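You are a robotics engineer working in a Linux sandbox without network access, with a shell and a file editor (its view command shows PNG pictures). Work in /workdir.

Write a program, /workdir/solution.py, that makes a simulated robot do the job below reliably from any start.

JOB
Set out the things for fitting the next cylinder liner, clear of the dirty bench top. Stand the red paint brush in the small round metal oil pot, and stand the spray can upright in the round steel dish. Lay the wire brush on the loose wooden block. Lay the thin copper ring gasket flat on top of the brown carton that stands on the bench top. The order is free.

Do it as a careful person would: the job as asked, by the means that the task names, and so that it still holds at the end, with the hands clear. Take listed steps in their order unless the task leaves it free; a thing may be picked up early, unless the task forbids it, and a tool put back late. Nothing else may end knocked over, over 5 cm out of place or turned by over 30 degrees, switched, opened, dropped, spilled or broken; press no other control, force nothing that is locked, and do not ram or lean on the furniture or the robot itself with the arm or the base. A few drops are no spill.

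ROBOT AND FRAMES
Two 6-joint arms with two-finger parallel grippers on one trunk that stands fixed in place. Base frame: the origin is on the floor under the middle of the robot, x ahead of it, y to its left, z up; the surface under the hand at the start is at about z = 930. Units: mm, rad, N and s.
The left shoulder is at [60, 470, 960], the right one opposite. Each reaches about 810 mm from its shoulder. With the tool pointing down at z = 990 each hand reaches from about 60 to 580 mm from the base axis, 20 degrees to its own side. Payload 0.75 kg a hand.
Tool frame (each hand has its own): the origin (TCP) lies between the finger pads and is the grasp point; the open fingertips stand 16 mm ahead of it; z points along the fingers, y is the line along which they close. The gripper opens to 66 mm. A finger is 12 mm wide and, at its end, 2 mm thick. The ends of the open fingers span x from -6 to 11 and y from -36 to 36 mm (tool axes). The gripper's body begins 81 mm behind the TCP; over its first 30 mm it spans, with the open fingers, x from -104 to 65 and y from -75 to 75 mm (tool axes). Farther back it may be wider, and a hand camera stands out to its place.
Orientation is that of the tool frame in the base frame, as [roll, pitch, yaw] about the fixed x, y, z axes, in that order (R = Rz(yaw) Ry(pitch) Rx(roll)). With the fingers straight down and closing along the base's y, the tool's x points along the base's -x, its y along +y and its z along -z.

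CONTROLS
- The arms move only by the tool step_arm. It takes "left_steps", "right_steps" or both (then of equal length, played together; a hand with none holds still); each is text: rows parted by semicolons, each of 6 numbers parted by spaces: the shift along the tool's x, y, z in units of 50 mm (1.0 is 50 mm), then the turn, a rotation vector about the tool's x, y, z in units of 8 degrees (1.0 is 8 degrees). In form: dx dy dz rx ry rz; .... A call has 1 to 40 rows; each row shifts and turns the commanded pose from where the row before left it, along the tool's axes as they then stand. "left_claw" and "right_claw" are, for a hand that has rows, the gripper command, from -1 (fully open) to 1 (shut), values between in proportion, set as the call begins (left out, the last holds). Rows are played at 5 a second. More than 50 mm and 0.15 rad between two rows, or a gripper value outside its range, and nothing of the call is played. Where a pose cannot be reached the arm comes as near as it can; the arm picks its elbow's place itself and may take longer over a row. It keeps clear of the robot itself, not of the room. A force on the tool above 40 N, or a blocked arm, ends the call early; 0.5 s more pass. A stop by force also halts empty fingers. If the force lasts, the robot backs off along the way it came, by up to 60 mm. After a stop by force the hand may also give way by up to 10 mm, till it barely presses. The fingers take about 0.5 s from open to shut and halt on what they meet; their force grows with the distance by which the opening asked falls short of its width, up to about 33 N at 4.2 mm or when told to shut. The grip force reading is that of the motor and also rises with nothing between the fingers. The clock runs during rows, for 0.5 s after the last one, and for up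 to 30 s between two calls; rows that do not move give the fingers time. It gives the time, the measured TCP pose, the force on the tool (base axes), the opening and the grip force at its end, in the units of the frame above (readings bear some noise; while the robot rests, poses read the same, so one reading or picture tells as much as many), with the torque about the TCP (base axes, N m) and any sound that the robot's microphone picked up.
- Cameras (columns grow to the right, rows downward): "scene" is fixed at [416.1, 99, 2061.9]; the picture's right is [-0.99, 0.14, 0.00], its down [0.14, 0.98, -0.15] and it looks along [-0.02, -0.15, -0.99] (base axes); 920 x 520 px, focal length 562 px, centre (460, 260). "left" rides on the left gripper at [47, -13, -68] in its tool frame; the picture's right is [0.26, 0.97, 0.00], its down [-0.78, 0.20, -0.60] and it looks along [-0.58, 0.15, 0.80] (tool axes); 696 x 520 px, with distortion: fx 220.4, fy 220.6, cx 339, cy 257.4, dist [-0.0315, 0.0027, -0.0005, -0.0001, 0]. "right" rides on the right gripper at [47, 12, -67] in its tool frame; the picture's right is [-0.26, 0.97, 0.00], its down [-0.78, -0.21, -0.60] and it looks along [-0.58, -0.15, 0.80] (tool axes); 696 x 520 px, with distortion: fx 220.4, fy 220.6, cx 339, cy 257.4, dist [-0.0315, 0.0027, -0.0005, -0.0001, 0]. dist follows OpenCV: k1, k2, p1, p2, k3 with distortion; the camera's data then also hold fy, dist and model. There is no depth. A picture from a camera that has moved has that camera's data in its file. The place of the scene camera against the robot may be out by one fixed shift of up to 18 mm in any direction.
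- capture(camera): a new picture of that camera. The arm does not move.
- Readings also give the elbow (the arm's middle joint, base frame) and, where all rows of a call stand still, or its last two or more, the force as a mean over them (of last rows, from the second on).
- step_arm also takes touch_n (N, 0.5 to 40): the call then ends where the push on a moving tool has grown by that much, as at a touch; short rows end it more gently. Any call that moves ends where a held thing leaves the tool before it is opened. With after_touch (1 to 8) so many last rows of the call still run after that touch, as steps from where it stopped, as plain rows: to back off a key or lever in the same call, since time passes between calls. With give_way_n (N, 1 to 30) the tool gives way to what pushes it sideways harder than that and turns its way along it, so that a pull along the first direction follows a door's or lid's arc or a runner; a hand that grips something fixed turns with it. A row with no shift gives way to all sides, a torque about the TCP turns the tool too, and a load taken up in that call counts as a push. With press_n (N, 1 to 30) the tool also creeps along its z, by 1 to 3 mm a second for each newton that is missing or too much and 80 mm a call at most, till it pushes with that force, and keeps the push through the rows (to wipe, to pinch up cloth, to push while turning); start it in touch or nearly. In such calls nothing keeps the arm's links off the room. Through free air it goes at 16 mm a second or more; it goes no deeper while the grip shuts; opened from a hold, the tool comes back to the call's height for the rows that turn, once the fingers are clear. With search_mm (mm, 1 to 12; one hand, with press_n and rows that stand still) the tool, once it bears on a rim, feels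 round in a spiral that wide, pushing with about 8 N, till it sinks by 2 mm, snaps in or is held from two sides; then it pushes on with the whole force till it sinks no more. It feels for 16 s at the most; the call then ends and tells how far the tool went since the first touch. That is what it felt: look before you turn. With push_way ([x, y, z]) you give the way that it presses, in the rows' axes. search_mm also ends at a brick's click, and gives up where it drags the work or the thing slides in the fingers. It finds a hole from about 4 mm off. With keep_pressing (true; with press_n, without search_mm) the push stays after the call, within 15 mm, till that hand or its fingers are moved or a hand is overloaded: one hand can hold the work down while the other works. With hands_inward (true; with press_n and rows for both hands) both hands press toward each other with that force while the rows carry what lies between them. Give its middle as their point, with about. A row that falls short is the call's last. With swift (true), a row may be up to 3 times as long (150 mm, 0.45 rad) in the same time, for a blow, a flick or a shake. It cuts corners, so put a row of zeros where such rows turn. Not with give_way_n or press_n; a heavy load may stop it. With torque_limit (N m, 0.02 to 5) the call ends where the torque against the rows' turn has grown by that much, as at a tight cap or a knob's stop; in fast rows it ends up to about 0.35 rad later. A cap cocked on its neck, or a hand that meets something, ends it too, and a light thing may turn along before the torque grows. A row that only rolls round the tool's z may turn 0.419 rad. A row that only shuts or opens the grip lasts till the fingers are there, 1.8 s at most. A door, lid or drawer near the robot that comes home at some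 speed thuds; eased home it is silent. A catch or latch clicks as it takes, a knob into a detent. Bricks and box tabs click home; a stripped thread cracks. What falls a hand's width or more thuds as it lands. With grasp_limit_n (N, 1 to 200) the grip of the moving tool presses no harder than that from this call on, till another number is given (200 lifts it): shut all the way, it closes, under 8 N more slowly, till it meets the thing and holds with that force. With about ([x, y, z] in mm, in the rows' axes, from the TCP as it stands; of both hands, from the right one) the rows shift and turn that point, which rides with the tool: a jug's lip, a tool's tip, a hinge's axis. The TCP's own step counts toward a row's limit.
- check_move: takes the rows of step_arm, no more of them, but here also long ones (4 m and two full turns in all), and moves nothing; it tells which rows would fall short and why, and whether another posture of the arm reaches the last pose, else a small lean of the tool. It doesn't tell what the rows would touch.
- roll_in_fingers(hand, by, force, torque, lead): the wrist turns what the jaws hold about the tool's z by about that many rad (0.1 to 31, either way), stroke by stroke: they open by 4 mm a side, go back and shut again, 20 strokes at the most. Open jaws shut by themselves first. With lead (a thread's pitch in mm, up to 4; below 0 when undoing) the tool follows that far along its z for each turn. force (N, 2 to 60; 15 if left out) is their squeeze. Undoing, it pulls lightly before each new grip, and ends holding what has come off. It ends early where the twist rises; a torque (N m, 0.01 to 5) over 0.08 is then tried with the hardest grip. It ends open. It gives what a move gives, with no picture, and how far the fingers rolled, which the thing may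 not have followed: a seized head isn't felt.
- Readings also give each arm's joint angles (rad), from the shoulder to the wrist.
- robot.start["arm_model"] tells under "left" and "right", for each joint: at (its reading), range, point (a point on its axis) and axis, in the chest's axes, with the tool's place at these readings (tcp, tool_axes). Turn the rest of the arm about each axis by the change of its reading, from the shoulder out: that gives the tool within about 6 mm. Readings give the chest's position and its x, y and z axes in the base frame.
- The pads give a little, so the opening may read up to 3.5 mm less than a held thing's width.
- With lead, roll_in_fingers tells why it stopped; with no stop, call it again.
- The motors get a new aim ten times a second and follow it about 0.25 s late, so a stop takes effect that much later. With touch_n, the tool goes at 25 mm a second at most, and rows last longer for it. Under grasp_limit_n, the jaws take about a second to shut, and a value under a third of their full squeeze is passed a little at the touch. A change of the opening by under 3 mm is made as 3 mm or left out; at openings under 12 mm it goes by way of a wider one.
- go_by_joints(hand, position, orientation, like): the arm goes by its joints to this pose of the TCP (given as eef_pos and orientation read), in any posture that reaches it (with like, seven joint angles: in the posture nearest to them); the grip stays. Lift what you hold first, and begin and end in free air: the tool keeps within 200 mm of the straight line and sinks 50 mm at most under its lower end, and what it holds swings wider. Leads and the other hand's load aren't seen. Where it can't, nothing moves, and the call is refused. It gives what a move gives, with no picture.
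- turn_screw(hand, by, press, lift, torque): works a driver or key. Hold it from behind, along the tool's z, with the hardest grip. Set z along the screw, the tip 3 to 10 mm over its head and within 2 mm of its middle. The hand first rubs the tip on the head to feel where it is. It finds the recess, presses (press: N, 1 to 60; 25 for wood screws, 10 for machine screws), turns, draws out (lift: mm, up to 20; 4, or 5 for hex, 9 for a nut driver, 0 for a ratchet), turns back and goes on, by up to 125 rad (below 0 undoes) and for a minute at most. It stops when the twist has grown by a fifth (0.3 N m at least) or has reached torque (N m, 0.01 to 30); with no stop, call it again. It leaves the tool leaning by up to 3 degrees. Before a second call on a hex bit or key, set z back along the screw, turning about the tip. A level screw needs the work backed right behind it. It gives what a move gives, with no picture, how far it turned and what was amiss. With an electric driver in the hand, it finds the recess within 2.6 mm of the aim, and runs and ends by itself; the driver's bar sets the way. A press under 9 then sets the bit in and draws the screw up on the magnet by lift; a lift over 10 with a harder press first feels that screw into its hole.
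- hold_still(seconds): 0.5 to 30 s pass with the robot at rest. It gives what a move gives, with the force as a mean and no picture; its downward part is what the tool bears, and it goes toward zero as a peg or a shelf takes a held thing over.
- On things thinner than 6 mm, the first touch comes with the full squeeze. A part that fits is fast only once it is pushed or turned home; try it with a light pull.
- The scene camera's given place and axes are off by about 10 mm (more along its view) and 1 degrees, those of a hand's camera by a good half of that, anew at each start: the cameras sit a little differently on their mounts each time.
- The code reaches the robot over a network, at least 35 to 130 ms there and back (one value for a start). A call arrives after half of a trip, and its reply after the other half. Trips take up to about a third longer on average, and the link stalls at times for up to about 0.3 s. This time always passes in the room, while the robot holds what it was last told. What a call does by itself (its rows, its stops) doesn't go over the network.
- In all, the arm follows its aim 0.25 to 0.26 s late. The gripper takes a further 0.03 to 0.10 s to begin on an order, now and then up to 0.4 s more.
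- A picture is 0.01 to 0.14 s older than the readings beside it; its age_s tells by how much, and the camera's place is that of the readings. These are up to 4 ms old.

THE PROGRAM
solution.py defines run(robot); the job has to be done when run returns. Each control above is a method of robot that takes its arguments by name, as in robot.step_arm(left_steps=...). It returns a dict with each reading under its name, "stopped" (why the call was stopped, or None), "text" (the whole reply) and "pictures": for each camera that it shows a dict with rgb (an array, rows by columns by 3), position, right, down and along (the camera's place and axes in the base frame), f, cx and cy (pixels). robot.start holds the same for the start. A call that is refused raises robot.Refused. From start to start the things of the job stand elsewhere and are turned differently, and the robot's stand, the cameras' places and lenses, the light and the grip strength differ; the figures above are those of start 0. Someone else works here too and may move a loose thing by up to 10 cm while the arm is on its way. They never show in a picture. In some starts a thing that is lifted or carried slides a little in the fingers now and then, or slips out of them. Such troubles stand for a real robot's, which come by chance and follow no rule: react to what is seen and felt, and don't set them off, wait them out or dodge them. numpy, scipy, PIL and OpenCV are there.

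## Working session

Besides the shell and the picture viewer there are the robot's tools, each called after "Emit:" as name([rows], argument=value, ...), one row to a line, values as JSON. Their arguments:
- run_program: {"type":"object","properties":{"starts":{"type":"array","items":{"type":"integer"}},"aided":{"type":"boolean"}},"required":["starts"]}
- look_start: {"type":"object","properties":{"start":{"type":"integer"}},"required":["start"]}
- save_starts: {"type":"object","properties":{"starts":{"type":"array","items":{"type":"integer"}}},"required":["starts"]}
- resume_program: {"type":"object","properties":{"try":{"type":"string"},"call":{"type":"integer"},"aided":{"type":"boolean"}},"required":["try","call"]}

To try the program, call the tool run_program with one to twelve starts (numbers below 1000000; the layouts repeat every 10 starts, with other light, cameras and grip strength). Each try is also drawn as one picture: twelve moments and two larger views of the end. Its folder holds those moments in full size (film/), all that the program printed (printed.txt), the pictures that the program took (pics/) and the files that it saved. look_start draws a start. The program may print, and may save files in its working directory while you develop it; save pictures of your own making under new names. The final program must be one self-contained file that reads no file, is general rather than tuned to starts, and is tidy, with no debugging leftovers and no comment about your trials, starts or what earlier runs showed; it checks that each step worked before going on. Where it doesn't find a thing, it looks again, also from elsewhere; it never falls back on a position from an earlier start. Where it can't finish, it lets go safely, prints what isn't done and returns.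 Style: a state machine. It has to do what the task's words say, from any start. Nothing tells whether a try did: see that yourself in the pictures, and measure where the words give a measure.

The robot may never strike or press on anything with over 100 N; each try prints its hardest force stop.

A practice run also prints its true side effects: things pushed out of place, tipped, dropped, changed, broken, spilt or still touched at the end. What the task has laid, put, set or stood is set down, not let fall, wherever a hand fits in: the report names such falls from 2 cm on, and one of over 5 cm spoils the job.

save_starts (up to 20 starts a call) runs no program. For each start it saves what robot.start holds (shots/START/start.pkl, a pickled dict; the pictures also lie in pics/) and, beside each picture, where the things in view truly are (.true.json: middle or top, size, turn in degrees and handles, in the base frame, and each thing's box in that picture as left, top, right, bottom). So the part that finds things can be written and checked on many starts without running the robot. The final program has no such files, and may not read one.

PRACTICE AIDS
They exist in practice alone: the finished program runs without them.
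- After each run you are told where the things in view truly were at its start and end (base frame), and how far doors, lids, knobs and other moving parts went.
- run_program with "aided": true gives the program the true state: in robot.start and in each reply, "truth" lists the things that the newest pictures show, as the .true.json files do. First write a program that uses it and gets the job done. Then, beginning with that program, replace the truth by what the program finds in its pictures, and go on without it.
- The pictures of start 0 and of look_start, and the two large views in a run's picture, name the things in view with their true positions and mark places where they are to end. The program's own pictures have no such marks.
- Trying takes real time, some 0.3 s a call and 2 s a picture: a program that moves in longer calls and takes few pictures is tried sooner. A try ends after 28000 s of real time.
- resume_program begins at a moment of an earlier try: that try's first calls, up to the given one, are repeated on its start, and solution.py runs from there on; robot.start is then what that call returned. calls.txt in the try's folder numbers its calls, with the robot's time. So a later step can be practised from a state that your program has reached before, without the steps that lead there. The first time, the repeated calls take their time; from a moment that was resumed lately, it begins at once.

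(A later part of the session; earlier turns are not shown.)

```bash
cd /workdir && sed -n 1,580p solution.py
```

```text
"""Sets out the things for fitting a cylinder liner.

The spray can goes into the steel dish, the wire brush onto the wooden block, the copper ring onto the carton and the
paint brush into the oil pot. A state machine first ties the cameras to the arms, and then surveys the bench, chooses
an errand and carries it out, over and over, till a survey shows everything in its place.
"""

import collections
import contextlib
import copy
import enum
import functools
import itertools
from dataclasses import dataclass
from typing import NamedTuple

import cv2
import numpy as np
from scipy.optimize import least_squares
from scipy.spatial.transform import Rotation

BENCH = 930.0
UP = np.array([0.0, 0.0, 1.0])
AMPLE = 30.0


# --------------------------------------------------------------------------
# Geometry: poses are 4 x 4 matrices, lengths mm, angles rad
# --------------------------------------------------------------------------

def shift(x=0.0, y=0.0, z=0.0):
    pose = np.eye(4)
    pose[:3, 3] = x, y, z
    return pose


def turn(axis, angle):
    """A turn about the x, y or z axis (0, 1, 2), or one for each of an array of angles."""
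    a, b = (axis + 1) % 3, (axis + 2) % 3
    pose = np.zeros(np.shape(angle) + (4, 4))
    pose[..., axis, axis] = pose[..., 3, 3] = 1
    pose[..., a, a] = pose[..., b, b] = np.cos(angle)
    pose[..., b, a] = np.sin(angle)
    pose[..., a, b] = -pose[..., b, a]
    return pose


turn_x, turn_y, turn_z = (functools.partial(turn, axis) for axis in range(3))


def from_vector(vector):
    """The pose of a shift and a rotation vector (six numbers), or one for each row of such."""
    pose = np.zeros(np.shape(vector)[:-1] + (4, 4))
    pose[..., :3, :3] = Rotation.from_rotvec(vector[..., 3:]).as_matrix()
    pose[..., :3, 3], pose[..., 3, 3] = vector[..., :3], 1
    return pose


def to_vector(pose):
    return np.r_[pose[:3, 3], Rotation.from_matrix(pose[:3, :3]).as_rotvec()]


def inverse(pose):
    result = np.eye(4)
    result[:3, :3] = pose[:3, :3].T
    result[:3, 3] = -pose[:3, :3].T @ pose[:3, 3]
    return result


def apply(poses, points):
    """Rows of points as moved by a pose, or by each of an array of poses."""
    return np.asarray(points, float) @ np.swapaxes(poses[..., :3, :3], -1, -2) + poses[..., None, :3, 3]


def between(start, end, parts):
    """The poses that lie these parts of the way along the straight line."""
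    return start @ from_vector(np.outer(parts, to_vector(inverse(start) @ end)))


def apart(first, second, lever=250.0):
    """How far two poses differ, a turn counting by the arc of a lever."""
    step = to_vector(inverse(first) @ second)
    return max(np.linalg.norm(step[:3]), lever * np.linalg.norm(step[3:]))


def unit(vectors):
    return vectors / (np.linalg.norm(vectors, axis=-1, keepdims=True) + 1e-9)


def bearing(vector):
    return np.arctan2(vector[1], vector[0])


def tool_pose(position, heading, tilt=0.0, roll=0.0):
    """Fingers down, leant by tilt toward the heading, then rolled about themselves."""
    return shift(*position) @ turn_z(heading) @ turn_y(np.pi - tilt) @ turn_z(roll)


def on_plane(points, height):
    points = np.asarray(points, float)
    return np.concatenate([points, np.full(points.shape[:-1] + (1,), height)], -1)


def wrap(angle, period=2 * np.pi):
    return (angle + period / 2) % period - period / 2


class View:
    """A picture and the camera that took it."""

    def __init__(self, picture):
        self.rgb = np.asarray(picture["rgb"], np.uint8)
        left, _, right = np.linalg.svd(np.c_[picture["right"], picture["down"], picture["along"]])
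        self.pose = shift(*picture["position"])
        self.pose[:3, :3] = left @ right
        self.focal = np.array([picture["f"], picture.get("fy", picture["f"])], float)
        self.centre = np.array([picture["cx"], picture["cy"]], float)
        self.distortion = np.array(picture.get("dist", np.zeros(5)), float)

    @property
    def position(self):
        return self.pose[:3, 3]

    def at(self, pose):
        view = copy.copy(self)
        view.pose = pose
        return view

    def project(self, points):
        """Pixels of points; those behind the camera or far aside land outside the picture."""
        local = (np.asarray(points, float) - self.position) @ self.pose[:3, :3]
        depth = np.maximum(local[..., 2], 1e-3)
        x, y = local[..., 0] / depth, local[..., 1] / depth
        k1, k2, p1, p2, k3 = self.distortion
        square = np.minimum(x * x + y * y, 8.0)
        radial = 1 + square * (k1 + square * (k2 + square * k3))
        u = x * radial + 2 * p1 * np.clip(x * y, -8, 8) + p2 * (square + 2 * np.minimum(x * x, 8))
        v = y * radial + 2 * p2 * np.clip(x * y, -8, 8) + p1 * (square + 2 * np.minimum(y * y, 8))
        return np.clip(np.stack([u, v], -1), -20, 20) * self.focal + self.centre

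    def holds(self, pixels, margin=2):
        rows, columns = self.rgb.shape[:2]
        return ((pixels[..., 0] >= margin) & (pixels[..., 0] <= columns - 1 - margin)
                & (pixels[..., 1] >= margin) & (pixels[..., 1] <= rows - 1 - margin))

    def rays(self, pixels):
        flat = (np.asarray(pixels, float) - self.centre) / self.focal
        if self.distortion.any():
            flat = cv2.undistortPointsIter(flat.reshape(-1, 1, 2), np.eye(3), self.distortion,
                                           None, None, (3, 30, 1e-8)).reshape(flat.shape)
        return on_plane(flat, 1.0) @ self.pose[:3, :3].T

    def hit(self, pixels, height):
        """Where the rays of these pixels meet a level plane."""
        rays = self.rays(pixels)
        return self.position + rays * ((height - self.position[2]) / rays[..., 2:])


class Grid:
    """A level raster over a part of the bench; rows run along y, columns along x."""

    def __init__(self, low, high, cell):
        self.low, self.cell = np.array(low, float), cell
        self.points = np.stack(np.meshgrid(np.arange(low[0], high[0], cell),
                                           np.arange(low[1], high[1], cell)), -1)

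    def place(self, column, row):
        return self.low + self.cell * np.stack([column, row], -1)

    def pixels(self, view, height):
        return view.project(on_plane(self.points, height)).astype(np.float32)


def sample(image, pixels, interpolation=cv2.INTER_LINEAR):
    """The image's values at a two-dimensional array of pixels."""
    pixels = pixels.astype(np.float32)
    return cv2.remap(image, pixels[..., 0], pixels[..., 1], interpolation,
                     borderMode=cv2.BORDER_REPLICATE)


def nearest(image, pixels, *channels):
    """The image's values at the nearest pixels."""
    columns, rows = (np.clip(pixels[..., axis] + 0.5, 0, image.shape[1 - axis] - 1).astype(int) for axis in (0, 1))
    return image[(rows, columns) + channels]


def ramp(values, low, high):
    return np.clip((values - low) / (high - low), 0, 1)


def eased(steps):
    """Parts of a way, up to 1, that start and end slowly."""
    speeds = np.r_[0.3, 0.7, np.ones(max(int(np.ceil(steps)) - 2, 0)), 0.7, 0.3]
    return np.cumsum(speeds) / speeds.sum()


def vertex(before, peak, after):
    """Where a parabola through three values peaks, from the middle one."""
    return float(np.clip((before - after) / (2 * (before - 2 * peak + after) - 1e-9), -1, 1))


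# --------------------------------------------------------------------------
# The arms
# --------------------------------------------------------------------------

class Setback(Exception):
    """A step did not work out; the state machine decides what comes next."""


def finger_points(opening):
    """Points on the outlines of both fingers, in the tool frame."""
    sections = [(16, -1, 9, 2), (4, -4, 13, 6), (-10, -7, 17, 11), (-25, -11, 22, 17),
                (-40, -16, 27, 24), (-55, -18, 32, 30), (-70, -18, 26, 34)]
    return np.array([(x, side * (opening / 2 + y), z) for side in (1, -1) for z, low, high, thick in sections
                     for x in (low, (low + high) / 2, high) for y in (0, thick)], float)


class Arm:
    """One arm's kinematics and moves. Joints and poses are the true ones, not the read ones."""

    JOINTS = [0, 1, 3, 4, 5, 6]
    MARGIN = np.array([0.15, 0.10, 0.42, 0.15, 0.07, 0.15])
    # In degrees: a fixed part, one for each metre of the hand's lever, and one for each N m of a load.
    SAG = np.array([[0, 0.43, -0.4, 0, 0, 0], [0, 3.65, 0, 3.6, 3.75, 0], [0, 0.33, 0.36, 2.6, 1.3, 0]])
    FRICTION = np.array([[0.16, -0.11, 0.36, 0.06, 0.17, 0.18], [0, 2.58, 0, 2.2, 0, 0]])
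    OPEN = 66.0
    LEAN_BACK = np.array([0, -0.15, 0, 0, 0, 0])
    HAND_BALLS = np.array([(x, y, -98, 22) for x in (-20, 8) for y in (-55, -27, 0, 27, 55)]
                          + [(55, -13, -80, 16), (55, 13, -80, 16), (-88, 0, -113, 34), (-55, 0, -122, 24),
                             (-8, 0, -120, 36), (5, 0, -155, 42), (0, 0, -200, 45)], float)
    FOREARM_BALLS = np.array([(0, 0, z, 58 if z < 100 else 44) for z in range(-30, 300, 40)], float)
    UPPER_ARM_BALLS = np.array([(0, 0, z, 55) for z in range(100, 300, 45)], float)

    def __init__(self, robot, side):
        self.robot, self.side = robot, side
        model = robot.start["arm_model"][side]
        points = np.array(model["point"])
        self.outward = np.sign(points[1, 1])
        mirror = np.sign(model["axis"][0][2])
        self.signs = np.array([mirror, 1, 1, mirror, 1, mirror])
        self.shoulder = points[1] + np.round(robot.start["chest position"])
        upper = points[3] - points[1]
        self.upper = np.linalg.norm(upper)
        self.fore = np.linalg.norm(points[5] - points[3])
        self.hand = np.linalg.norm(model["tcp"] - points[5])
        ahead = turn_z(mirror * model["at"][0])[:3, 0]
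        self.crank = np.arctan2(upper @ ahead, upper[2]) - model["at"][1]
        limits = np.array(model["range"])[self.JOINTS]
        self.lowest, self.highest = limits[:, 0] + self.MARGIN, limits[:, 1] - self.MARGIN
        self.lowest[4] = 0.2
        self.offsets, self.mount = np.zeros(6), np.zeros(6)
        self.reading, self.burden = robot.start, 0.0
        self.lens = inverse(self.read_pose()) @ View(robot.start["pictures"][side]).pose
        self.start_afresh()

    def start_afresh(self):
        """Count the next rows from the measured pose."""
        self.aim, self.synchronised = self.read_pose(), False
        self.goal = self.origin = self.joints
        self.trend, self.trims = np.zeros(6), np.zeros((2, 6))

    def links(self, joints):
        """The frames of the upper arm, the forearm and the tool, for a set of joints or a path."""
        swing, lean, bend, twist, pitch, roll = np.asarray(joints).T
        upper = shift(*self.shoulder) @ turn_z(swing) @ turn_y(lean + self.crank)
        fore = upper @ shift(z=self.upper) @ turn_y(bend - self.crank)
        wrist = fore @ shift(z=self.fore) @ turn_z(twist) @ turn_y(pitch)
        return upper, fore, wrist @ turn_z(roll) @ shift(z=self.hand)

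    def forward(self, joints):
        return self.links(joints)[2]

    def solve(self, poses):
        """The joints of a pose or of several, with the elbow up and the wrist bent forward."""
        x, y, z = (poses[..., :3, 3] - self.hand * poses[..., :3, 2] - self.shoulder).T
        cosine = (x * x + y * y + z * z - self.upper ** 2 - self.fore ** 2) / (2 * self.upper * self.fore)
        swing, bend = np.arctan2(y, x), np.arccos(np.clip(cosine, -1, 1))
        lean = (np.arctan2(np.hypot(x, y), z)
                - np.arctan2(self.fore * np.sin(bend), self.upper + self.fore * np.cos(bend)))
        rest = turn_y(-lean - bend) @ turn_z(-swing) @ poses
        return np.stack([swing, lean - self.crank, bend + self.crank,
                         np.arctan2(rest[..., 1, 2], rest[..., 0, 2]),
                         np.arccos(np.clip(rest[..., 2, 2], -1, 1)),
                         np.arctan2(rest[..., 2, 1], -rest[..., 2, 0])], -1)

    def slack(self, path):
        """How near the joints come to their limits or to the wrist's dead point."""
        read = path - self.offsets
        return min((read - self.lowest).min(), (self.highest - read).min())

    def stretch(self, path):
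        """From 0 to 1, how nearly straight the elbow gets; its friction then reads as a large force."""
        return ramp(path[:, 2].min() - self.offsets[2], 1.0, 0.55)

    def balls(self, path):
        """The centres along a path, and the radii, of balls that enclose the arm behind its fingers."""
        parts = self.UPPER_ARM_BALLS, self.FOREARM_BALLS, self.HAND_BALLS
        centres = [apply(frames, part[:, :3]) for frames, part in zip(self.links(path), parts)]
        return np.concatenate(centres, -2), np.concatenate(parts)[:, 3]

    def line(self, start, *poses):
        """The path of joints on which the tool goes straight from pose to pose."""
        path = [start[None]]
        for origin, pose in zip((self.forward(start),) + poses, poses):
            parts = np.linspace(0, 1, int(apart(origin, pose) / 8) + 2)[1:]
            path.append(self.solve(between(origin, pose, parts)))
        return np.concatenate(path)

    @staticmethod
    def swing(*stops):
        """The path on which all joints turn evenly from stop to stop."""
        legs = [np.linspace(a, b, int(np.abs(b - a).max() / 0.03) + 2)[1:] for a, b in zip(stops, stops[1:])]
        return np.concatenate([stops[0][None]] + legs)

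    def drawn_in(self, swing):
        """The joints that hold the hand high and near the shoulder."""
        pose = shift(*self.shoulder) @ turn_z(swing) @ tool_pose((240, 0, 275), 0, 0.25)
        return self.solve(pose)

    def read(self, name):
        return self.reading[f"{self.side}_{name}"]

    def read_pose(self):
        pose = shift(*self.read("eef_pos"))
        pose[:3, :3] = Rotation.from_euler("xyz", self.read("orientation")).as_matrix()
        return pose

    def read_joints(self):
        coarse = np.array(self.read("joint angles"))[self.JOINTS] * self.signs
        fine = self.solve(self.read_pose())
        return fine if np.abs(fine - coarse).max() < 0.01 else coarse

    @property
    def joints(self):
        return self.read_joints() + self.offsets

    @property
    def pose(self):
        return self.forward(self.joints)

    @property
    def opening(self):
        return self.read("grip_width")

    def camera_pose(self, read_joints, offsets, mount):
        return self.forward(read_joints + offsets) @ from_vector(mount) @ self.lens

    def lead(self, joints):
        """How far the motors must be sent beyond these joints against friction and weight."""
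        heights = self.forward(joints + 0.001 * np.eye(7, 6))[:, 2] @ [0, 0, -100, 1]
        levers = heights[:6] - heights[6]
        sag = self.SAG[0] + (self.SAG[1] + self.burden * self.SAG[2]) * levers
        friction = self.FRICTION[0] + self.FRICTION[1] * np.abs(levers)
        learnt = (self.trims[0] * (1 - self.trend) + self.trims[1] * (1 + self.trend)) / 2
        return np.radians(sag + friction * self.trend) + learnt

    def play(self, stops, opening=None, **options):
        """Play one row for each set of joints; a call that ends early is a setback."""
        if opening is not None:
            options[f"{self.side}_claw"] = float(1 - 2 * np.clip(opening / self.OPEN, 0, 1))
        aims = [self.aim]
        for joints in stops:
            self.trend = np.clip(self.trend + np.clip((joints - self.goal) / 0.001, -0.8, 0.8), -1, 1)
            self.goal = joints
            end = self.forward(joints + self.lead(joints) - self.offsets)
            aims.extend(between(aims[-1], end, np.linspace(0, 1, int(apart(aims[-1], end, 320) / 45) + 2)[1:]))
        steps = [to_vector(inverse(a) @ b) for a, b in zip(aims, aims[1:])]
        rows = [" ".join(f"{v:.5f}" for v in np.r_[step[:3] / 50, np.degrees(step[3:]) / 8]) for step in steps]
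        for first in range(0, len(rows), 40):
            options[f"{self.side}_steps"] = "; ".join(rows[first:first + 40])
            self.reading = self.robot.step_arm(**options)
            short = any(key.startswith(f"{self.side} hand out of reach") for key in self.reading)
            if short or self.reading.get("stopped"):
                self.start_afresh()
                raise Setback(self.reading.get("stopped") or f"the {self.side} arm fell short")
        self.aim = aims[-1]

    def synchronise(self):
        """In free air, make the robot's commanded pose the one from which the rows are counted."""
        angles = Rotation.from_matrix(self.aim[:3, :3]).as_euler("xyz")
        self.reading = self.robot.go_by_joints(hand=self.side, position=self.aim[:3, 3].tolist(),
                                               orientation=angles.tolist(), like=self.read("joint angles"))
        self.synchronised = True

    def follow(self, path, pace, **options):
        """Go along a path at about pace mm a row, starting and ending slowly."""
        tools = self.forward(path)
        strides = np.max([np.linalg.norm(np.diff(tools[:, :3, 3], axis=0), axis=1),
                          180 * np.linalg.norm(np.diff(tools[:, :3, :3], axis=0), axis=(1, 2)),
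                          200 * np.abs(np.diff(path, axis=0)).max(1)], 0)
        way = np.r_[0, np.cumsum(strides + 1e-6)]
        parts = np.r_[eased(way[-1] / pace), 1.0]
        stops = np.stack([np.interp(parts * way[-1], way, joint) for joint in path.T], -1)
        self.goal = self.origin = self.joints
        self.play(stops + np.outer(1 - parts, self.origin - path[0]), **options)

    def rest(self, rows=1, **options):
        self.play([self.goal] * rows, **options)

    def learn(self):
        """After a move through free air, note what each joint lacks in the way that it was turning."""
        error, moved = self.goal - self.joints, self.joints - self.origin
        telling = (error * self.trend > 0) | (moved * self.trend > 0.002)
        ways = np.array([self.trend < -0.9, self.trend > 0.9])
        self.trims = np.clip(self.trims + 0.8 * error * telling * ways, -0.02, 0.02)

    def settle(self, tolerance=1.5, tries=4):
        """Creep on to the goal where friction has left the joints off it."""
        self.learn()
        for _ in range(tries):
            if apart(self.pose, self.forward(self.goal), 85) < tolerance:
                break
            self.follow(np.array([self.goal, self.goal]), 3.0)
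            self.learn()


# --------------------------------------------------------------------------
# Calibration: the specks of the bench top tie the hand cameras to the scene camera
# --------------------------------------------------------------------------

class Calibration:
    """Estimates the scene camera's pose and each arm's joint offsets and camera mount."""

    SCENE_SPREAD = np.array([12, 12, 15, 0.02, 0.02, 0.02])
    ARM_SPREAD = np.array([0.02, 0.015, 0.015, 0.03, 0.03, 0.04, 6, 6, 6, 0.008, 0.008, 0.008])
    WIDE, NARROW = np.array([25, 25, 15, 0.06, 0.06, 0.06]), np.array([5, 5, 5, 0.015, 0.015, 0.015])

    def __init__(self, robot, arms):
        self.arms, self.given = arms, View(robot.start["pictures"]["scene"]).pose
        self.spread = np.r_[self.SCENE_SPREAD, np.tile(self.ARM_SPREAD, len(arms))]
        self.values = np.zeros(len(self.spread))
        self.sightings = []
        self.grid = Grid((120, -800), (960, 800), 1.5)
        self.chart_view = self.chart = None

    def scene_pose(self, values=None):
        values = self.values if values is None else values
        return self.given @ from_vector(values[:6])

    def draw_chart(self, view):
        """Take a scene picture as the chart of the bench's specks."""
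        self.chart_view = view.at(self.scene_pose())
        self.chart = self.specks(self.chart_view, 0.6)[0]

    def specks(self, view, blur):
        """The bench's fine dark marks as seen from above, and where they can be made out."""
        pixels = self.grid.pixels(view, BENCH)
        grey = np.log(view.rgb.astype(np.float32).mean(2) + 8)
        down, across = np.gradient(pixels, axis=0), np.gradient(pixels, axis=1)
        area = np.abs(down[..., 0] * across[..., 1] - down[..., 1] * across[..., 0])
        detail = area / (np.sqrt((down ** 2).sum(-1) + (across ** 2).sum(-1)) + 1e-6)
        near = np.clip((np.sqrt(area) - 1.5) / 2, 0, 1)
        flat = ((1 - near) * sample(grey, pixels, cv2.INTER_CUBIC)
                + near * sample(cv2.GaussianBlur(grey, (0, 0), 1.5), pixels))
        flat = cv2.GaussianBlur(flat, (0, 0), blur)
        ground = cv2.medianBlur(np.clip((flat - 2) * 70, 0, 255).astype(np.uint8), 9) / np.float32(70) + 2
        slope = np.hypot(cv2.Sobel(ground, -1, 1, 0), cv2.Sobel(ground, -1, 0, 1)) / 8
        unfit = (slope > 0.05) | (ground < np.log(34)) | ~view.holds(pixels, 3) | (detail < 0.2)
        fit = cv2.dilate(unfit.astype(np.uint8), np.ones((7, 7), np.uint8)) == 0
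        marks = np.clip(flat - cv2.GaussianBlur(ground, (0, 0), 0.7), -0.15, 0.05)
        return (marks * fit).astype(np.float32), fit

    def match(self, view, half, reach, stride):
        """For patches of a hand picture: their place on the bench, that on the chart, and a score."""
        marks, fit = self.specks(view, 1.0)
        size, border = 2 * half + 1, reach + half
        chart = cv2.copyMakeBorder(self.chart, border, border, border, border, cv2.BORDER_CONSTANT)
        energy = cv2.boxFilter(chart * chart, -1, (size, size), normalize=False) + 5e-5 * size * size
        cover = cv2.boxFilter(fit.astype(np.float32), -1, (size, size))
        span = np.arange(-half, half + 1)
        found = []
        for row, column in itertools.product(range(half, marks.shape[0] - half, stride),
                                             range(half, marks.shape[1] - half, stride)):
            if cover[row, column] < 0.6:
                continue
            patch = marks[row - half:row + half + 1, column - half:column + half + 1]
            patch = patch - patch.mean()
            weight = patch * patch + 1e-12
            window = np.s_[row:row + 2 * border + 1, column:column + 2 * border + 1]
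            score = cv2.matchTemplate(chart[window], patch, cv2.TM_CCORR)
            score /= np.sqrt(energy[window][half:-half, half:-half] * weight.sum())
            _, best, _, (x, y) = cv2.minMaxLoc(score)
            if best > 0.33 and 0 < x < 2 * reach and 0 < y < 2 * reach:
                here = self.grid.place(column + weight.sum(0) @ span / weight.sum(),
                                       row + weight.sum(1) @ span / weight.sum())
                move = np.array([x + vertex(*score[y, x - 1:x + 2]), y + vertex(*score[y - 1:y + 2, x])])
                found.append(np.r_[here, here + (move - reach) * self.grid.cell, best])
        return np.array(found).reshape(-1, 5)

    @staticmethod
    def agreeing(view, found, spread, tolerance):
        """The matches that one small move of the camera explains."""
        rays = on_plane(found[:, :2], BENCH) - view.position
        moves = np.concatenate([np.tile(np.eye(3), (len(rays), 1, 1)),
                                np.stack([np.cross(axis, rays) for axis in np.eye(3)], -1)], -1)
        moves = (moves[:, :2] - rays[:, :2, None] / rays[:, 2:, None] * moves[:, 2:]) * spread
        slant = np.linalg.norm(rays, axis=1) / -rays[:, 2]
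        allowed = tolerance * np.maximum(1, slant / 1.6) ** 1.5
        moves, gaps = moves / allowed[:, None, None], (found[:, 2:4] - found[:, :2]) / allowed[:, None]
        odds = found[:, 4] ** 4
        picks = np.random.default_rng(0).choice(len(found), (1500, 3), p=odds / odds.sum())
        a, b = 3 * moves[picks].reshape(-1, 6, 6), 3 * gaps[picks].reshape(-1, 6, 1)
        trials = np.linalg.solve(a.transpose(0, 2, 1) @ a + np.eye(6), a.transpose(0, 2, 1) @ b)[..., 0]
        misses = ((np.einsum("mij,nj->nmi", moves, trials) - gaps) ** 2).sum(-1)
        support = np.clip(1 - misses, 0, 1) @ found[:, 4] - 0.1 * (trials ** 2).sum(1)
        return found[misses[support.argmax()] < 1]

    def register(self, view, rough):
        """Pixels of a hand picture and the scene pixels of the same specks, or None."""
        spread = self.WIDE if rough else self.NARROW
        passes = [(20, 60 if rough else 20, 12, 5.0), (16, 8, 10, 2.5), (12, 4, 10, 1.5)]
        start = view.pose
        for half, reach, stride, tolerance in passes:
            found = self.match(view, half, reach, stride)
            if len(found) >= 12:
                found = self.agreeing(view, found, spread, tolerance)
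            if len(found) < 12:
                return None
            pixels, places = view.project(on_plane(found[:, :2], BENCH)), on_plane(found[:, 2:4], BENCH)
            noise = self.noise(view, places)

            def misfit(x):
                return np.r_[((view.at(start @ from_vector(x * spread)).project(places) - pixels) / noise).ravel(), x]

            guess = to_vector(inverse(start) @ view.pose) / spread
            view = view.at(start @ from_vector(least_squares(misfit, guess, loss="soft_l1").x * spread))
        if len(found) < 30 or np.median(found[:, 4]) < 0.5:
            return None
        chosen = np.linspace(0, len(found) - 1, 30).astype(int)
        return pixels[chosen], self.chart_view.project(places[chosen]), noise[chosen]

    @staticmethod
    def noise(view, places):
        """The expected error of a match in pixels."""
        return np.hypot(0.7, 0.7 * view.focal[0] / np.linalg.norm(places - view.position, axis=1))[:, None]

    def count(self, arm):
        return sum(sighting[0] is arm for sighting in self.sightings)

    def add(self, arm, view):
        """Use a picture that the resting arm has just taken; tells whether it was of use."""
        pairs = self.register(view, self.count(arm) < 2)
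        if pairs is None:
            return False
        self.sightings.append((arm, arm.read_joints(), view) + pairs)
        self.adjust()
        return True

    def adjust(self):
        def misfit(scaled):
            values = scaled * self.spread
            scene = self.chart_view.at(self.scene_pose(values))
            rows = [scaled]
            for arm, joints, view, pixels, scene_pixels, noise in self.sightings:
                own = values[6:].reshape(-1, 12)[self.arms.index(arm)]
                seen = view.at(arm.camera_pose(joints, own[:6], own[6:])).project(scene.hit(scene_pixels, BENCH))
                rows.append(((seen - pixels) / (2 * noise)).ravel())
            return np.concatenate(rows)

        def softened(squares):
            """Pixel misses count less as they grow; the priors stay quadratic."""
            root = np.sqrt(1 + squares)
            loss = np.stack([2 * (root - 1), 1 / root, -0.5 / root ** 3])
            priors = len(self.spread)
            loss[:, :priors] = squares[:priors], np.ones(priors), np.zeros(priors)
            return loss

        self.values = least_squares(misfit, self.values / self.spread, loss=softened, ftol=1e-4).x * self.spread
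        for arm, own in zip(self.arms, self.values[6:].reshape(-1, 12)):
            arm.offsets, arm.mount = own[:6], own[6:]
        self.draw_chart(self.chart_view)


# --------------------------------------------------------------------------
# The things and the room they leave
# --------------------------------------------------------------------------

class Solid(NamedTuple):
    """An upright box with rounded corners in a thing's frame; a cylinder is all corner."""
```

```bash
cd /workdir && sed -n 580,1000p solution.py
```

```text
    middle: float
    half_length: float
    half_width: float
    corner: float
    bottom: float
    top: float

    def distance(self, points):
        x = np.abs(points[..., 0] - self.middle) - self.half_length + self.corner
        y = np.abs(points[..., 1]) - self.half_width + self.corner
        side = np.hypot(np.maximum(x, 0), np.maximum(y, 0)) + np.minimum(np.maximum(x, y), 0) - self.corner
        end = np.maximum(self.bottom - points[..., 2], points[..., 2] - self.top)
        return np.hypot(np.maximum(side, 0), np.maximum(end, 0)) + np.minimum(np.maximum(side, end), 0)

    def hull(self):
        """Points round the solid's bottom and top."""
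        if self.corner:
            flat = circle(self.corner, max(8, int(self.corner / 3)))
        else:
            flat = [(x, y) for x in np.linspace(-self.half_length, self.half_length, int(self.half_length / 8))
                    for y in (-self.half_width, self.half_width)]
        return np.array([(self.middle + x, y, z) for x, y in flat for z in (self.bottom, self.top)])


def circle(radius, count):
    angles = np.linspace(0, 2 * np.pi, count, endpoint=False)
    return radius * np.stack([np.cos(angles), np.sin(angles)], -1)


def cylinder(radius, bottom, top):
    return Solid(0, radius, radius, radius, bottom, top)


class Thing:
    """Its frame lies in the middle of its underside, with x along it, from a handle to a head."""

    def __init__(self, name, *solids):
        self.name, self.solids = name, solids
        self.hull = np.concatenate([solid.hull() for solid in solids])
        self.height = self.hull[:, 2].max()

    def moved(self, first, second):
        """How far the outline at one pose reaches out of the thing at another."""
        local = apply(inverse(first) @ second, self.hull)
        return np.min([solid.distance(local) for solid in self.solids], 0).max()

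    def lowest(self, poses):
        return apply(poses, self.hull)[..., 2].min(-1)


PAINT_BRUSH = Thing("paint brush", Solid(-44, 44, 12, 0, 0, 13), Solid(44, 44, 20.5, 0, 0, 13))
POT = Thing("oil pot", cylinder(44, 0, 60))
CAN = Thing("spray can", cylinder(32.5, 0, 155), cylinder(19, 155, 200), cylinder(24, 200, 214))
DISH = Thing("steel dish", cylinder(75, 0, 42))
WIRE_BRUSH = Thing("wire brush", Solid(-70, 63, 11.5, 0, 26, 40), Solid(63, 70, 15, 0, 0, 40))
BLOCK = Thing("wooden block", Solid(0, 117.5, 25, 0, 0, 40))
RING = Thing("copper ring", cylinder(96, 0, 2))
CARTON = Thing("carton", Solid(0, 95, 95, 0, 0, 70))
THINGS = [CARTON, BLOCK, POT, DISH, CAN, WIRE_BRUSH, RING, PAINT_BRUSH]
FLOORS = {POT: 4.0, DISH: 14.0, BLOCK: 40.0, CARTON: 70.0}
SUPPORTS = {CAN: {DISH: 14.0}, WIRE_BRUSH: {BLOCK: 40.0}, RING: {CARTON: 70.0}, PAINT_BRUSH: {CARTON: 70.0, POT: 60.0}}
BRUSH_FOOT = shift(-88, 0, -6.5)


def in_pot(world, side, offset, lean):
    """A frame on the pot's floor, offset to one side; its x points down, and what stands on it leans to that side."""
    floor = shift(*world.poses[POT][:3, 3] + FLOORS[POT] * UP)
    return floor @ turn_z(side) @ shift(offset) @ turn_y(np.pi / 2 + lean)


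class World:
    """Where the things and the bench's front edge were last seen."""

    GRAZE = 5.0     # how far the fingers may seem to reach into a thing, since its place is known no better

    def __init__(self, arms):
        self.poses, self.shoulders = {}, np.array([arm.shoulder for arm in arms])
        self.edge, self.clutter = -np.inf, None

    def supposing(self, thing, pose):
        world = copy.copy(self)
        world.poses = {**self.poses, thing: pose}
        return world

    def support(self, thing, places):
        """The height on which a thing would rest with its middle over these places."""
        heights = np.full(len(places), BENCH)
        for other in self.poses.keys() & SUPPORTS.get(thing, {}).keys():
            local = apply(inverse(self.poses[other]), on_plane(places, BENCH + 1))
            heights[other.solids[0].distance(local) < 0] = BENCH + SUPPORTS[thing][other]
        return heights

    def let_go(self, thing, pose):
        """Note where a thing was let go; one that was nearly level comes to lie so."""
        if pose[2, 2] > 0.95:
            pose = shift(*pose[:2, 3], self.support(thing, pose[None, :2, 3])[0]) @ turn_z(bearing(pose[:, 0]))
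        self.poses[thing] = pose

    def has_room(self, thing, poses):
        """Which poses keep a thing that is to be set out from cutting through those that are to take one."""
        if thing in FLOORS:
            return np.ones(len(poses), bool)
        skip = [other for other in THINGS if other not in FLOORS or (thing, other) == (CAN, DISH)]
        points = np.maximum(apply(poses, LOOKS[thing].edges[::5, :3]), [-np.inf, -np.inf, BENCH + 15])
        return self.distance(points, skip).min(1) > -10

    def distance(self, points, skip=()):
        """How far the points are from the bench and the things, less those to skip."""
        ahead, above = self.edge - points[..., 0], points[..., 2] - BENCH
        gaps = np.hypot(np.maximum(ahead, 0), np.maximum(above, 0)) + np.minimum(np.maximum(ahead, above), 0)
        if BENCH in skip:
            gaps = np.full_like(gaps, np.inf)
        for thing, pose in self.poses.items():
            if thing not in skip:
                local = (points - pose[:3, 3]) @ pose[:3, :3]
                for solid in thing.solids:
                    gaps = np.minimum(gaps, solid.distance(local))
        return gaps

    def crowding(self, centres, radii):
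        """For each ball on a path, from 0 to 1, how far it gets into sight lines that end on unknown things."""
        view, gaps = self.clutter
        scale = np.linalg.norm(centres - view.position, axis=-1) / view.focal[0]
        room = nearest(gaps, view.project(centres)) * scale - radii
        return (ramp(room, 20, -20) * ramp(centres[..., 2] - radii - BENCH, 240, 170)).max(0)

    def strain(self, arm, path, opening, near=(), load=None, margin=0.0):
        """What a path costs for its nearness to things and joint limits; infinite where it is blocked.

        The fingers and the load, a thing with its pose in the tool frame, may touch what is near."""
        path = np.atleast_2d(path)
        slack = arm.slack(path)
        if slack < 0 or np.abs(np.diff(path, axis=0)).max(initial=0) > 0.2:
            return np.inf
        carried = (load[0],) if load else ()
        centres, radii = arm.balls(path)
        points = np.r_[finger_points(opening), apply(load[1], load[0].hull)] if load else finger_points(opening)
        points = apply(arm.forward(path), points)
        rooms = np.array([200 * slack, (self.distance(centres, carried) - radii).min() - margin,
                          self.distance(points, near + carried).min() - margin])
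        if (rooms < [0, 0, -self.GRAZE]).any():
            return np.inf
        nearness = 10 * (ramp(rooms, AMPLE, 0) ** 2).sum() + 15 * ramp(rooms[2], 0, -self.GRAZE)
        crowding = 2 * self.crowding(centres, radii).sum() + 8 * self.crowding(points, 0).mean()
        return nearness + crowding + 10 * arm.stretch(path) ** 2

    def route(self, arm, start, end, opening, load=None, margin=0.0):
        """The cost and the path of a swing from joints to joints, arched as high as need be."""
        best = np.inf, None
        for first, last in sorted(itertools.product(range(5), repeat=2), key=sum):
            arch = 0.3 * (first + last)
            if arch >= best[0]:
                break
            path = arm.swing(start, start + first * arm.LEAN_BACK, end + last * arm.LEAN_BACK, end)
            cost = arch + self.strain(arm, path, opening, load=load, margin=margin)
            if cost < best[0]:
                best = cost, path
        return best

    def reach(self, arm, end, opening, margin=0.0):
        """The cost and the path of an empty hand's way to some joints; it swings far only while drawn in."""
        start = arm.goal
        if abs(end[0] - start[0]) < 0.9 and apart(arm.forward(start), arm.forward(end), 0) < 350:
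            return self.route(arm, start, end, opening, margin=margin)
        stops = [arm.drawn_in(np.clip(joints[0] * arm.outward, -1.2, 1.2) * arm.outward) for joints in (start, end)]
        (first, out), (last, back) = (self.route(arm, *pair, opening, margin=margin)
                                      for pair in ((start, stops[0]), (stops[1], end)))
        return (first + last, np.r_[out, arm.swing(*stops), back]) if first + last < np.inf else (np.inf, None)


# --------------------------------------------------------------------------
# What the things look like: points on their edges, and spots of colour
# --------------------------------------------------------------------------

RED, WOOD, OIL, STEEL, PALE, COPPER, WOOD_OR_STEEL = range(7)
ALL_ROUND, OUTSIDE = (-2.0, 2.0), (0.0, 2.0)


def edge(corners, bulge=0.0, sides=ALL_ROUND, spacing=8.0):
    """Rows of point, direction, outward, bulge and sides along a line that runs anticlockwise.

    A rounded edge shows at its bulge from the point. The sides bound the outward part of the
    directions from which it shows."""
    corners = np.asarray(corners, float)
    way = np.r_[0, np.cumsum(np.linalg.norm(np.diff(corners, axis=0), axis=1))]
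    marks = np.linspace(0, way[-1], int(way[-1] / spacing) + 2)
    points = np.stack([np.interp(marks, way, column) for column in corners.T], -1)
    along = unit(np.diff(points, axis=0))
    outward = np.cross(along, UP)
    middles = (points[1:] + points[:-1]) / 2 - bulge * outward
    return np.c_[middles, along, outward, np.tile([bulge, *sides], (len(along), 1))]


def rim(radius, height, **options):
    corners = on_plane(circle(radius, 90), height)
    return edge(np.r_[corners, corners[:1]], **options)


def flanks(radius, bottom, top, **options):
    return np.concatenate([edge([(0, 0, bottom), (0, 0, top)], side * radius, **options) for side in (1, -1)])


def contour(half_widths, height, **options):
    """The outline of a thing that is alike on both sides of its x axis."""
    right = [(x, -half, height) for x, half in half_widths]
    return edge(right + [(x, -y, z) for x, y, z in right[::-1]] + right[:1], **options)


def on_faces(lines, heights):
    """Edges that are drawn on the underside and on the top of a flat thing."""
    faces = []
    for height, outward in zip(heights, (-UP, UP)):
        face = np.concatenate([edge(on_plane(line, height), sides=(0.1, 2.0), spacing=2.5) for line in lines])
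        face[:, 6:9] = outward
        faces.append(face)
    return np.concatenate(faces)


def spots(colour, points, weight=1.0):
    """Rows of point, colour and weight; a weight below zero means that the colour is absent."""
    return np.c_[points, np.tile([colour, weight / len(points)], (len(points), 1))]


def patch(xs, ys, height):
    return [(x, y, height) for x in xs for y in ys]


@dataclass
class Look:
    """Edges and spots in a thing's frame. The first spot's colour picks it out of a whole picture."""

    edges: np.ndarray
    spots: np.ndarray
    doubt: float            # the score that a mere likeness reaches
    period: float = 0.0     # the turn about z after which it looks the same; zero if it is round
    mishaps: tuple = ()     # the rolls and pitches, in degrees, with which it may lie after a fall
    hang: float = 0.0       # about how far over the bench it may then be caught on something


LOOKS = {
    CARTON: Look(contour([(-95, 95), (95, 95)], 70, spacing=10),
                 spots(WOOD, patch((0, -80, 80), (0, -80, 80), 70)), 0.45, np.pi / 2),
    BLOCK: Look(np.r_[contour([(-117.5, 25), (117.5, 25)], 40),
                      contour([(-117.5, 25), (117.5, 25)], 0, sides=OUTSIDE, spacing=16)],
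                spots(WOOD, patch((0, -55, 55, -105, 105), (0, -16, 16), 40)), 0.5, np.pi),
    WIRE_BRUSH: Look(np.r_[contour([(-133, 3), (-130, 8), (-122, 11), (-80, 10.7), (-20, 9), (0, 14), (10, 14.7),
                                    (115, 14.5), (127, 10), (133, 3)], 33, bulge=6, spacing=6),
                           contour([(0, 11), (128, 11)], 2, sides=OUTSIDE, spacing=10)],
                     np.r_[spots(WOOD, patch((0, -115, -90, -60, -30, 30, 60, 90, 120), (0,), 34), 0.8),
                           spots(WOOD_OR_STEEL, patch((15, 40, 65, 90, 115), (0,), 16), 0.4)],
                     0.5, 2 * np.pi, tuple(itertools.product((83, -83, 180, 0), (0, 14, -14)))),
    RING: Look(np.r_[rim(96, 1), rim(86, 1)], spots(COPPER, on_plane(circle(91, 24), 2), 0.5),
               0.17, 0.0, ((0, 12), (0, 22), (0, 32), (0, 45)), 12.0),
    PAINT_BRUSH: Look(np.r_[contour([(-89, 3.5), (-85, 8.2), (-82, 10), (-76, 11.2), (-63, 12.3), (-49, 11), (-35, 8.7),
                                     (-22, 7.7), (-13, 10.1), (-1, 15.6), (8, 17.8), (16, 20.5), (45, 20.6), (88, 20)],
                                    6.5, bulge=6.5, spacing=4),
                            on_faces([[(14.6, -14), (14.6, 14)], [(44.2, -8), (44.2, 8)]], (-0.4, 13.4)),
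                            on_faces([circle(3.3, 12) + (-78, 0)], (1.6, 11.4))],
                      np.r_[spots(RED, patch((-62, -72, -50, -30, -10, 5), (0,), 7) + patch((-62, 4), (-7, 7), 7)),
                            spots(RED, patch((-100, 28, 65), (0,), 7), -0.3)],
                      0.42, 2 * np.pi, ((0, 20), (0, -20), (0, 38), (0, -38))),
    POT: Look(np.r_[rim(43.3, 60, spacing=6), rim(40.8, 60, spacing=6), rim(40.3, 17, sides=(-2, 0.08), spacing=6),
                    flanks(43, 0, 60)],
              spots(OIL, on_plane(np.r_[[(0, 0)], circle(20, 6)], 17), 0.7), 0.38),
    DISH: Look(np.concatenate([rim(74.5, 42), rim(71.5, 42), rim(61, 14, sides=(-2, 0.4), spacing=5)]
                              + [edge(on_plane([spoke / 8, spoke], 14), spacing=6) for spoke in circle(24, 12)]),
               np.r_[spots(STEEL, on_plane(np.r_[circle(62, 12), circle(30, 6)], 40), 0.6),
                     spots(STEEL, on_plane(circle(105, 12), 0), -0.3)], 0.3),
    CAN: Look(np.r_[flanks(32.5, 0, 146), rim(32.5, 4, sides=OUTSIDE, spacing=10),
                    rim(32.5, 123, sides=OUTSIDE, spacing=14), rim(32.5, 145.3, sides=(-0.4, 2), spacing=10),
                    flanks(18.4, 172, 196, spacing=2), rim(18.6, 171.7, sides=(-0.4, 2), spacing=3.5),
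                    contour([(-19.5, 13), (19.5, 13)], 209.5, bulge=3.5, spacing=4)],
              np.r_[spots(RED, on_plane(np.r_[[(0, 0)], circle(15, 8)], 182), 0.7),
                    spots(PALE, patch((-12, 0, 12), (0,), 210), 0.4), spots(RED, on_plane(circle(30, 6), 110), -0.3)],
              0.42, np.pi, ((0, 90), (90, 0), (0, 72))),
}


class Cover:
    """For each pixel of a view, the height up to which things are hidden, and whether an edge there is news."""

    def __init__(self, view):
        self.view = view
        self.heights, self.news = np.zeros(view.rgb.shape[:2], np.float32), np.ones(view.rgb.shape[:2], np.uint8)

    def outline(self, points):
        ahead = (points - self.view.position) @ self.view.pose[:3, 2] > 5
        return [cv2.convexHull(self.view.project(points[ahead]).round().astype(np.int32))] if ahead.any() else []

    def hide(self, points, height=1e4):
        cv2.fillPoly(self.heights, self.outline(points), float(height))

    def hide_balls(self, centres, radii):
        for centre, radius in zip(centres, radii):
            self.hide(centre + on_plane(circle(radius, 12), 0) @ self.view.pose[:3, :3].T)

    def discount(self, line):
        """Edges along this line of points are no news."""
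        pixels = self.view.project(line)
        cv2.polylines(self.news, [pixels[self.view.holds(pixels, -100)].round().astype(np.int32)], False, 0, 4)

    def with_things(self, poses):
        cover = Cover(self.view)
        hulls = [apply(pose, solid.hull()) for thing, pose in poses.items() if thing is not RING
                 for solid in thing.solids]
        for hull in sorted(hulls, key=lambda hull: hull[:, 2].max()):
            cover.hide(hull, hull[:, 2].max() - 3)
        cover.heights = np.maximum(cover.heights, self.heights)
        for box in poses.keys() & {BLOCK, CARTON}:
            hull = apply(poses[box], box.hull)
            cv2.polylines(cover.news, self.outline(hull) + self.outline(hull[1::2]), True, 0, 2)
        return cover

    def shows(self, points, pixels):
        return self.view.holds(pixels) & (points[..., 2] > nearest(self.heights, pixels))


class Picture:
    """A view, made ready for trying poses of things against it."""

    def __init__(self, view, tint, robot):
        self.view, self.robot, self.cover = view, robot, robot
        smooth = cv2.GaussianBlur(view.rgb.astype(np.float32), (0, 0), 0.6)
        red, green, blue = cv2.split(np.log(smooth + 12) - tint)
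        light, reddish, yellowish = (red + green + blue) / 3, red - green, green - blue
        warm = reddish + yellowish
        wood = (ramp(warm + 0.15 * light, 0.07, 0.17) * ramp(np.abs(reddish - yellowish + 0.05), 0.3, 0.18)
                * ramp(light, -0.5, -0.25))
        washed_out = ramp(smooth, np.array([240, 190, 248]), np.array([250, 210, 236])).min(-1)
        wood = np.maximum(wood, 0.85 * washed_out)
        steel = np.maximum(ramp(light, -0.2, -0.55), ramp(warm, -0.03, -0.12))
        self.colours = np.dstack([
            ramp(reddish - np.maximum(2 * yellowish, -0.7 * yellowish), 0.03, 0.22) * ramp(light, -1.5, -1.1),
            wood,
            ramp(yellowish - reddish, 0.2, 0.4),
            steel,
            ramp(light, 0.15, 0.45) * ramp(warm, 0.12, 0.04),
            np.maximum(ramp(warm, 0.15, 0.4), 0.7 * ramp(light, 0.35, 0.55)),
            np.maximum(wood, steel)])
        gloom = ramp(light, -0.7, -1.0)[..., None] * np.isin(np.arange(7), (RED, WOOD, OIL, COPPER))
        self.colours = np.maximum(self.colours, 0.5 * gloom, dtype=np.float32)
        channels = np.dstack([light, 1.2 * reddish, 1.2 * yellowish])
        across, down = cv2.Scharr(channels, -1, 1, 0) / 32, cv2.Scharr(channels, -1, 0, 1) / 32
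        strongest = cv2.dilate((across ** 2 + down ** 2).sum(-1), np.ones((3, 3), np.uint8)) + 0.075 ** 2
        self.slants = np.dstack([(down ** 2 - across ** 2).sum(-1), -2 * (across * down).sum(-1)])
        self.slants /= strongest[..., None]
        self.blurred, self.light = {0: self.slants}, light

    def edges(self, scale, place):
        """The directions of edges as doubled angles, blurred by about this many mm at a place."""
        pixels = scale * self.view.focal[0] / np.linalg.norm(place - self.view.position)
        level = int(np.clip(np.round(2 * np.log2(pixels)), 0, 8))
        if level not in self.blurred:
            width = 2 ** (level / 2)
            self.blurred[level] = cv2.GaussianBlur(self.slants, (0, 0), np.sqrt(width ** 2 - 1)) * width ** 0.9
        return self.blurred[level]

    def near(self, points, colour):
        """Which points lie close to some of a colour."""
        pixels = self.view.project(points)
        widened = cv2.dilate(np.ascontiguousarray(self.colours[..., colour]), np.ones((9, 9), np.uint8))
        return self.view.holds(pixels) & (nearest(widened, pixels) > 0.6)

    def colour_score(self, look, poses):
        points = apply(poses, look.spots[:, :3])
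        pixels = self.view.project(points)
        found = nearest(self.colours, pixels, look.spots[:, 3].astype(int))
        return ((2 * found - 1) * self.cover.shows(points, pixels)) @ look.spots[:, 4]

    def edge_score(self, look, poses, scale):
        """For each pose, the share of the thing's edges that is found, and the share that is in sight."""
        probes = look.edges[::max(1, round(scale / 2.5))]
        points, along, outward, bulge, sides = np.split(probes, [3, 6, 9, 10], 1)
        eyes = np.einsum("ni,nij->nj", self.view.position - poses[:, :3, 3], poses[:, :3, :3])
        rays = eyes[:, None] - points
        aside = np.cross(along, rays)
        tangent = np.sqrt(np.maximum((aside ** 2).sum(-1, keepdims=True) - bulge ** 2, 1))
        points = points + bulge * aside / tangent * np.sign((aside * outward).sum(-1, keepdims=True) + 1e-9)
        rays = unit(rays)
        places = apply(poses, points)
        pixels = self.view.project(places)
        dx, dy = np.moveaxis(unit(self.view.project(apply(poses, points + along)) - pixels), -1, 0)
        slants = sample(self.edges(scale, poses[:, :3, 3].mean(0)), pixels)
        found = np.clip(slants[..., 0] * (dx * dx - dy * dy) + slants[..., 1] * 2 * dx * dy, -0.5, 1)
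        side = (rays * outward).sum(-1)
        facing = ramp(np.minimum(side - sides[:, 0], sides[:, 1] - side), 0, 0.15)
        weights = self.cover.shows(places, pixels) * facing * np.linalg.norm(np.cross(along, rays), axis=-1)
        return (found * weights * nearest(self.cover.news, pixels)).mean(1), weights.mean(1)


# --------------------------------------------------------------------------
# Sight: finding the things in the pictures
# --------------------------------------------------------------------------

class Sight:
    """Takes pictures and keeps the world's poses up to date."""

    FLAT, FREE = np.array([6, 6, 0, 0, 0, 0.06]), np.array([8, 8, 0, 0.12, 0.12, 0.08])
    GONE, SEEN, SURE = -0.04, 0.03, 0.11    # merits that refute a pose, that bear it out, and that rule out a mishap
    PUSH, FALL = 170.0, 450.0               # how far a thing is sought after a push, and after a fall
    RANGE = 850.0                           # from the robot's middle; what lies farther is not for this job
    TOP = Grid((180, -700), (820, 700), 8.0)

    def __init__(self, robot, arms, calibration, world):
        self.robot, self.arms, self.calibration, self.world = robot, arms, calibration, world
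        self.tints, self.missing = collections.defaultdict(list), list(THINGS)
        self.random = np.random.default_rng(0)

    def capture(self, arm=None):
        """A new view from an arm's camera, or from the scene camera."""
        camera = arm.side if arm else "scene"
        view = View(self.robot.capture(camera=camera)["pictures"][camera])
        if arm:
            return view.at(arm.camera_pose(arm.read_joints(), arm.offsets, arm.mount))
        return view.at(self.calibration.scene_pose())

    def picture(self, arm=None, view=None):
        view = view or self.capture(arm)
        robot = Cover(view)
        for each in self.arms:
```

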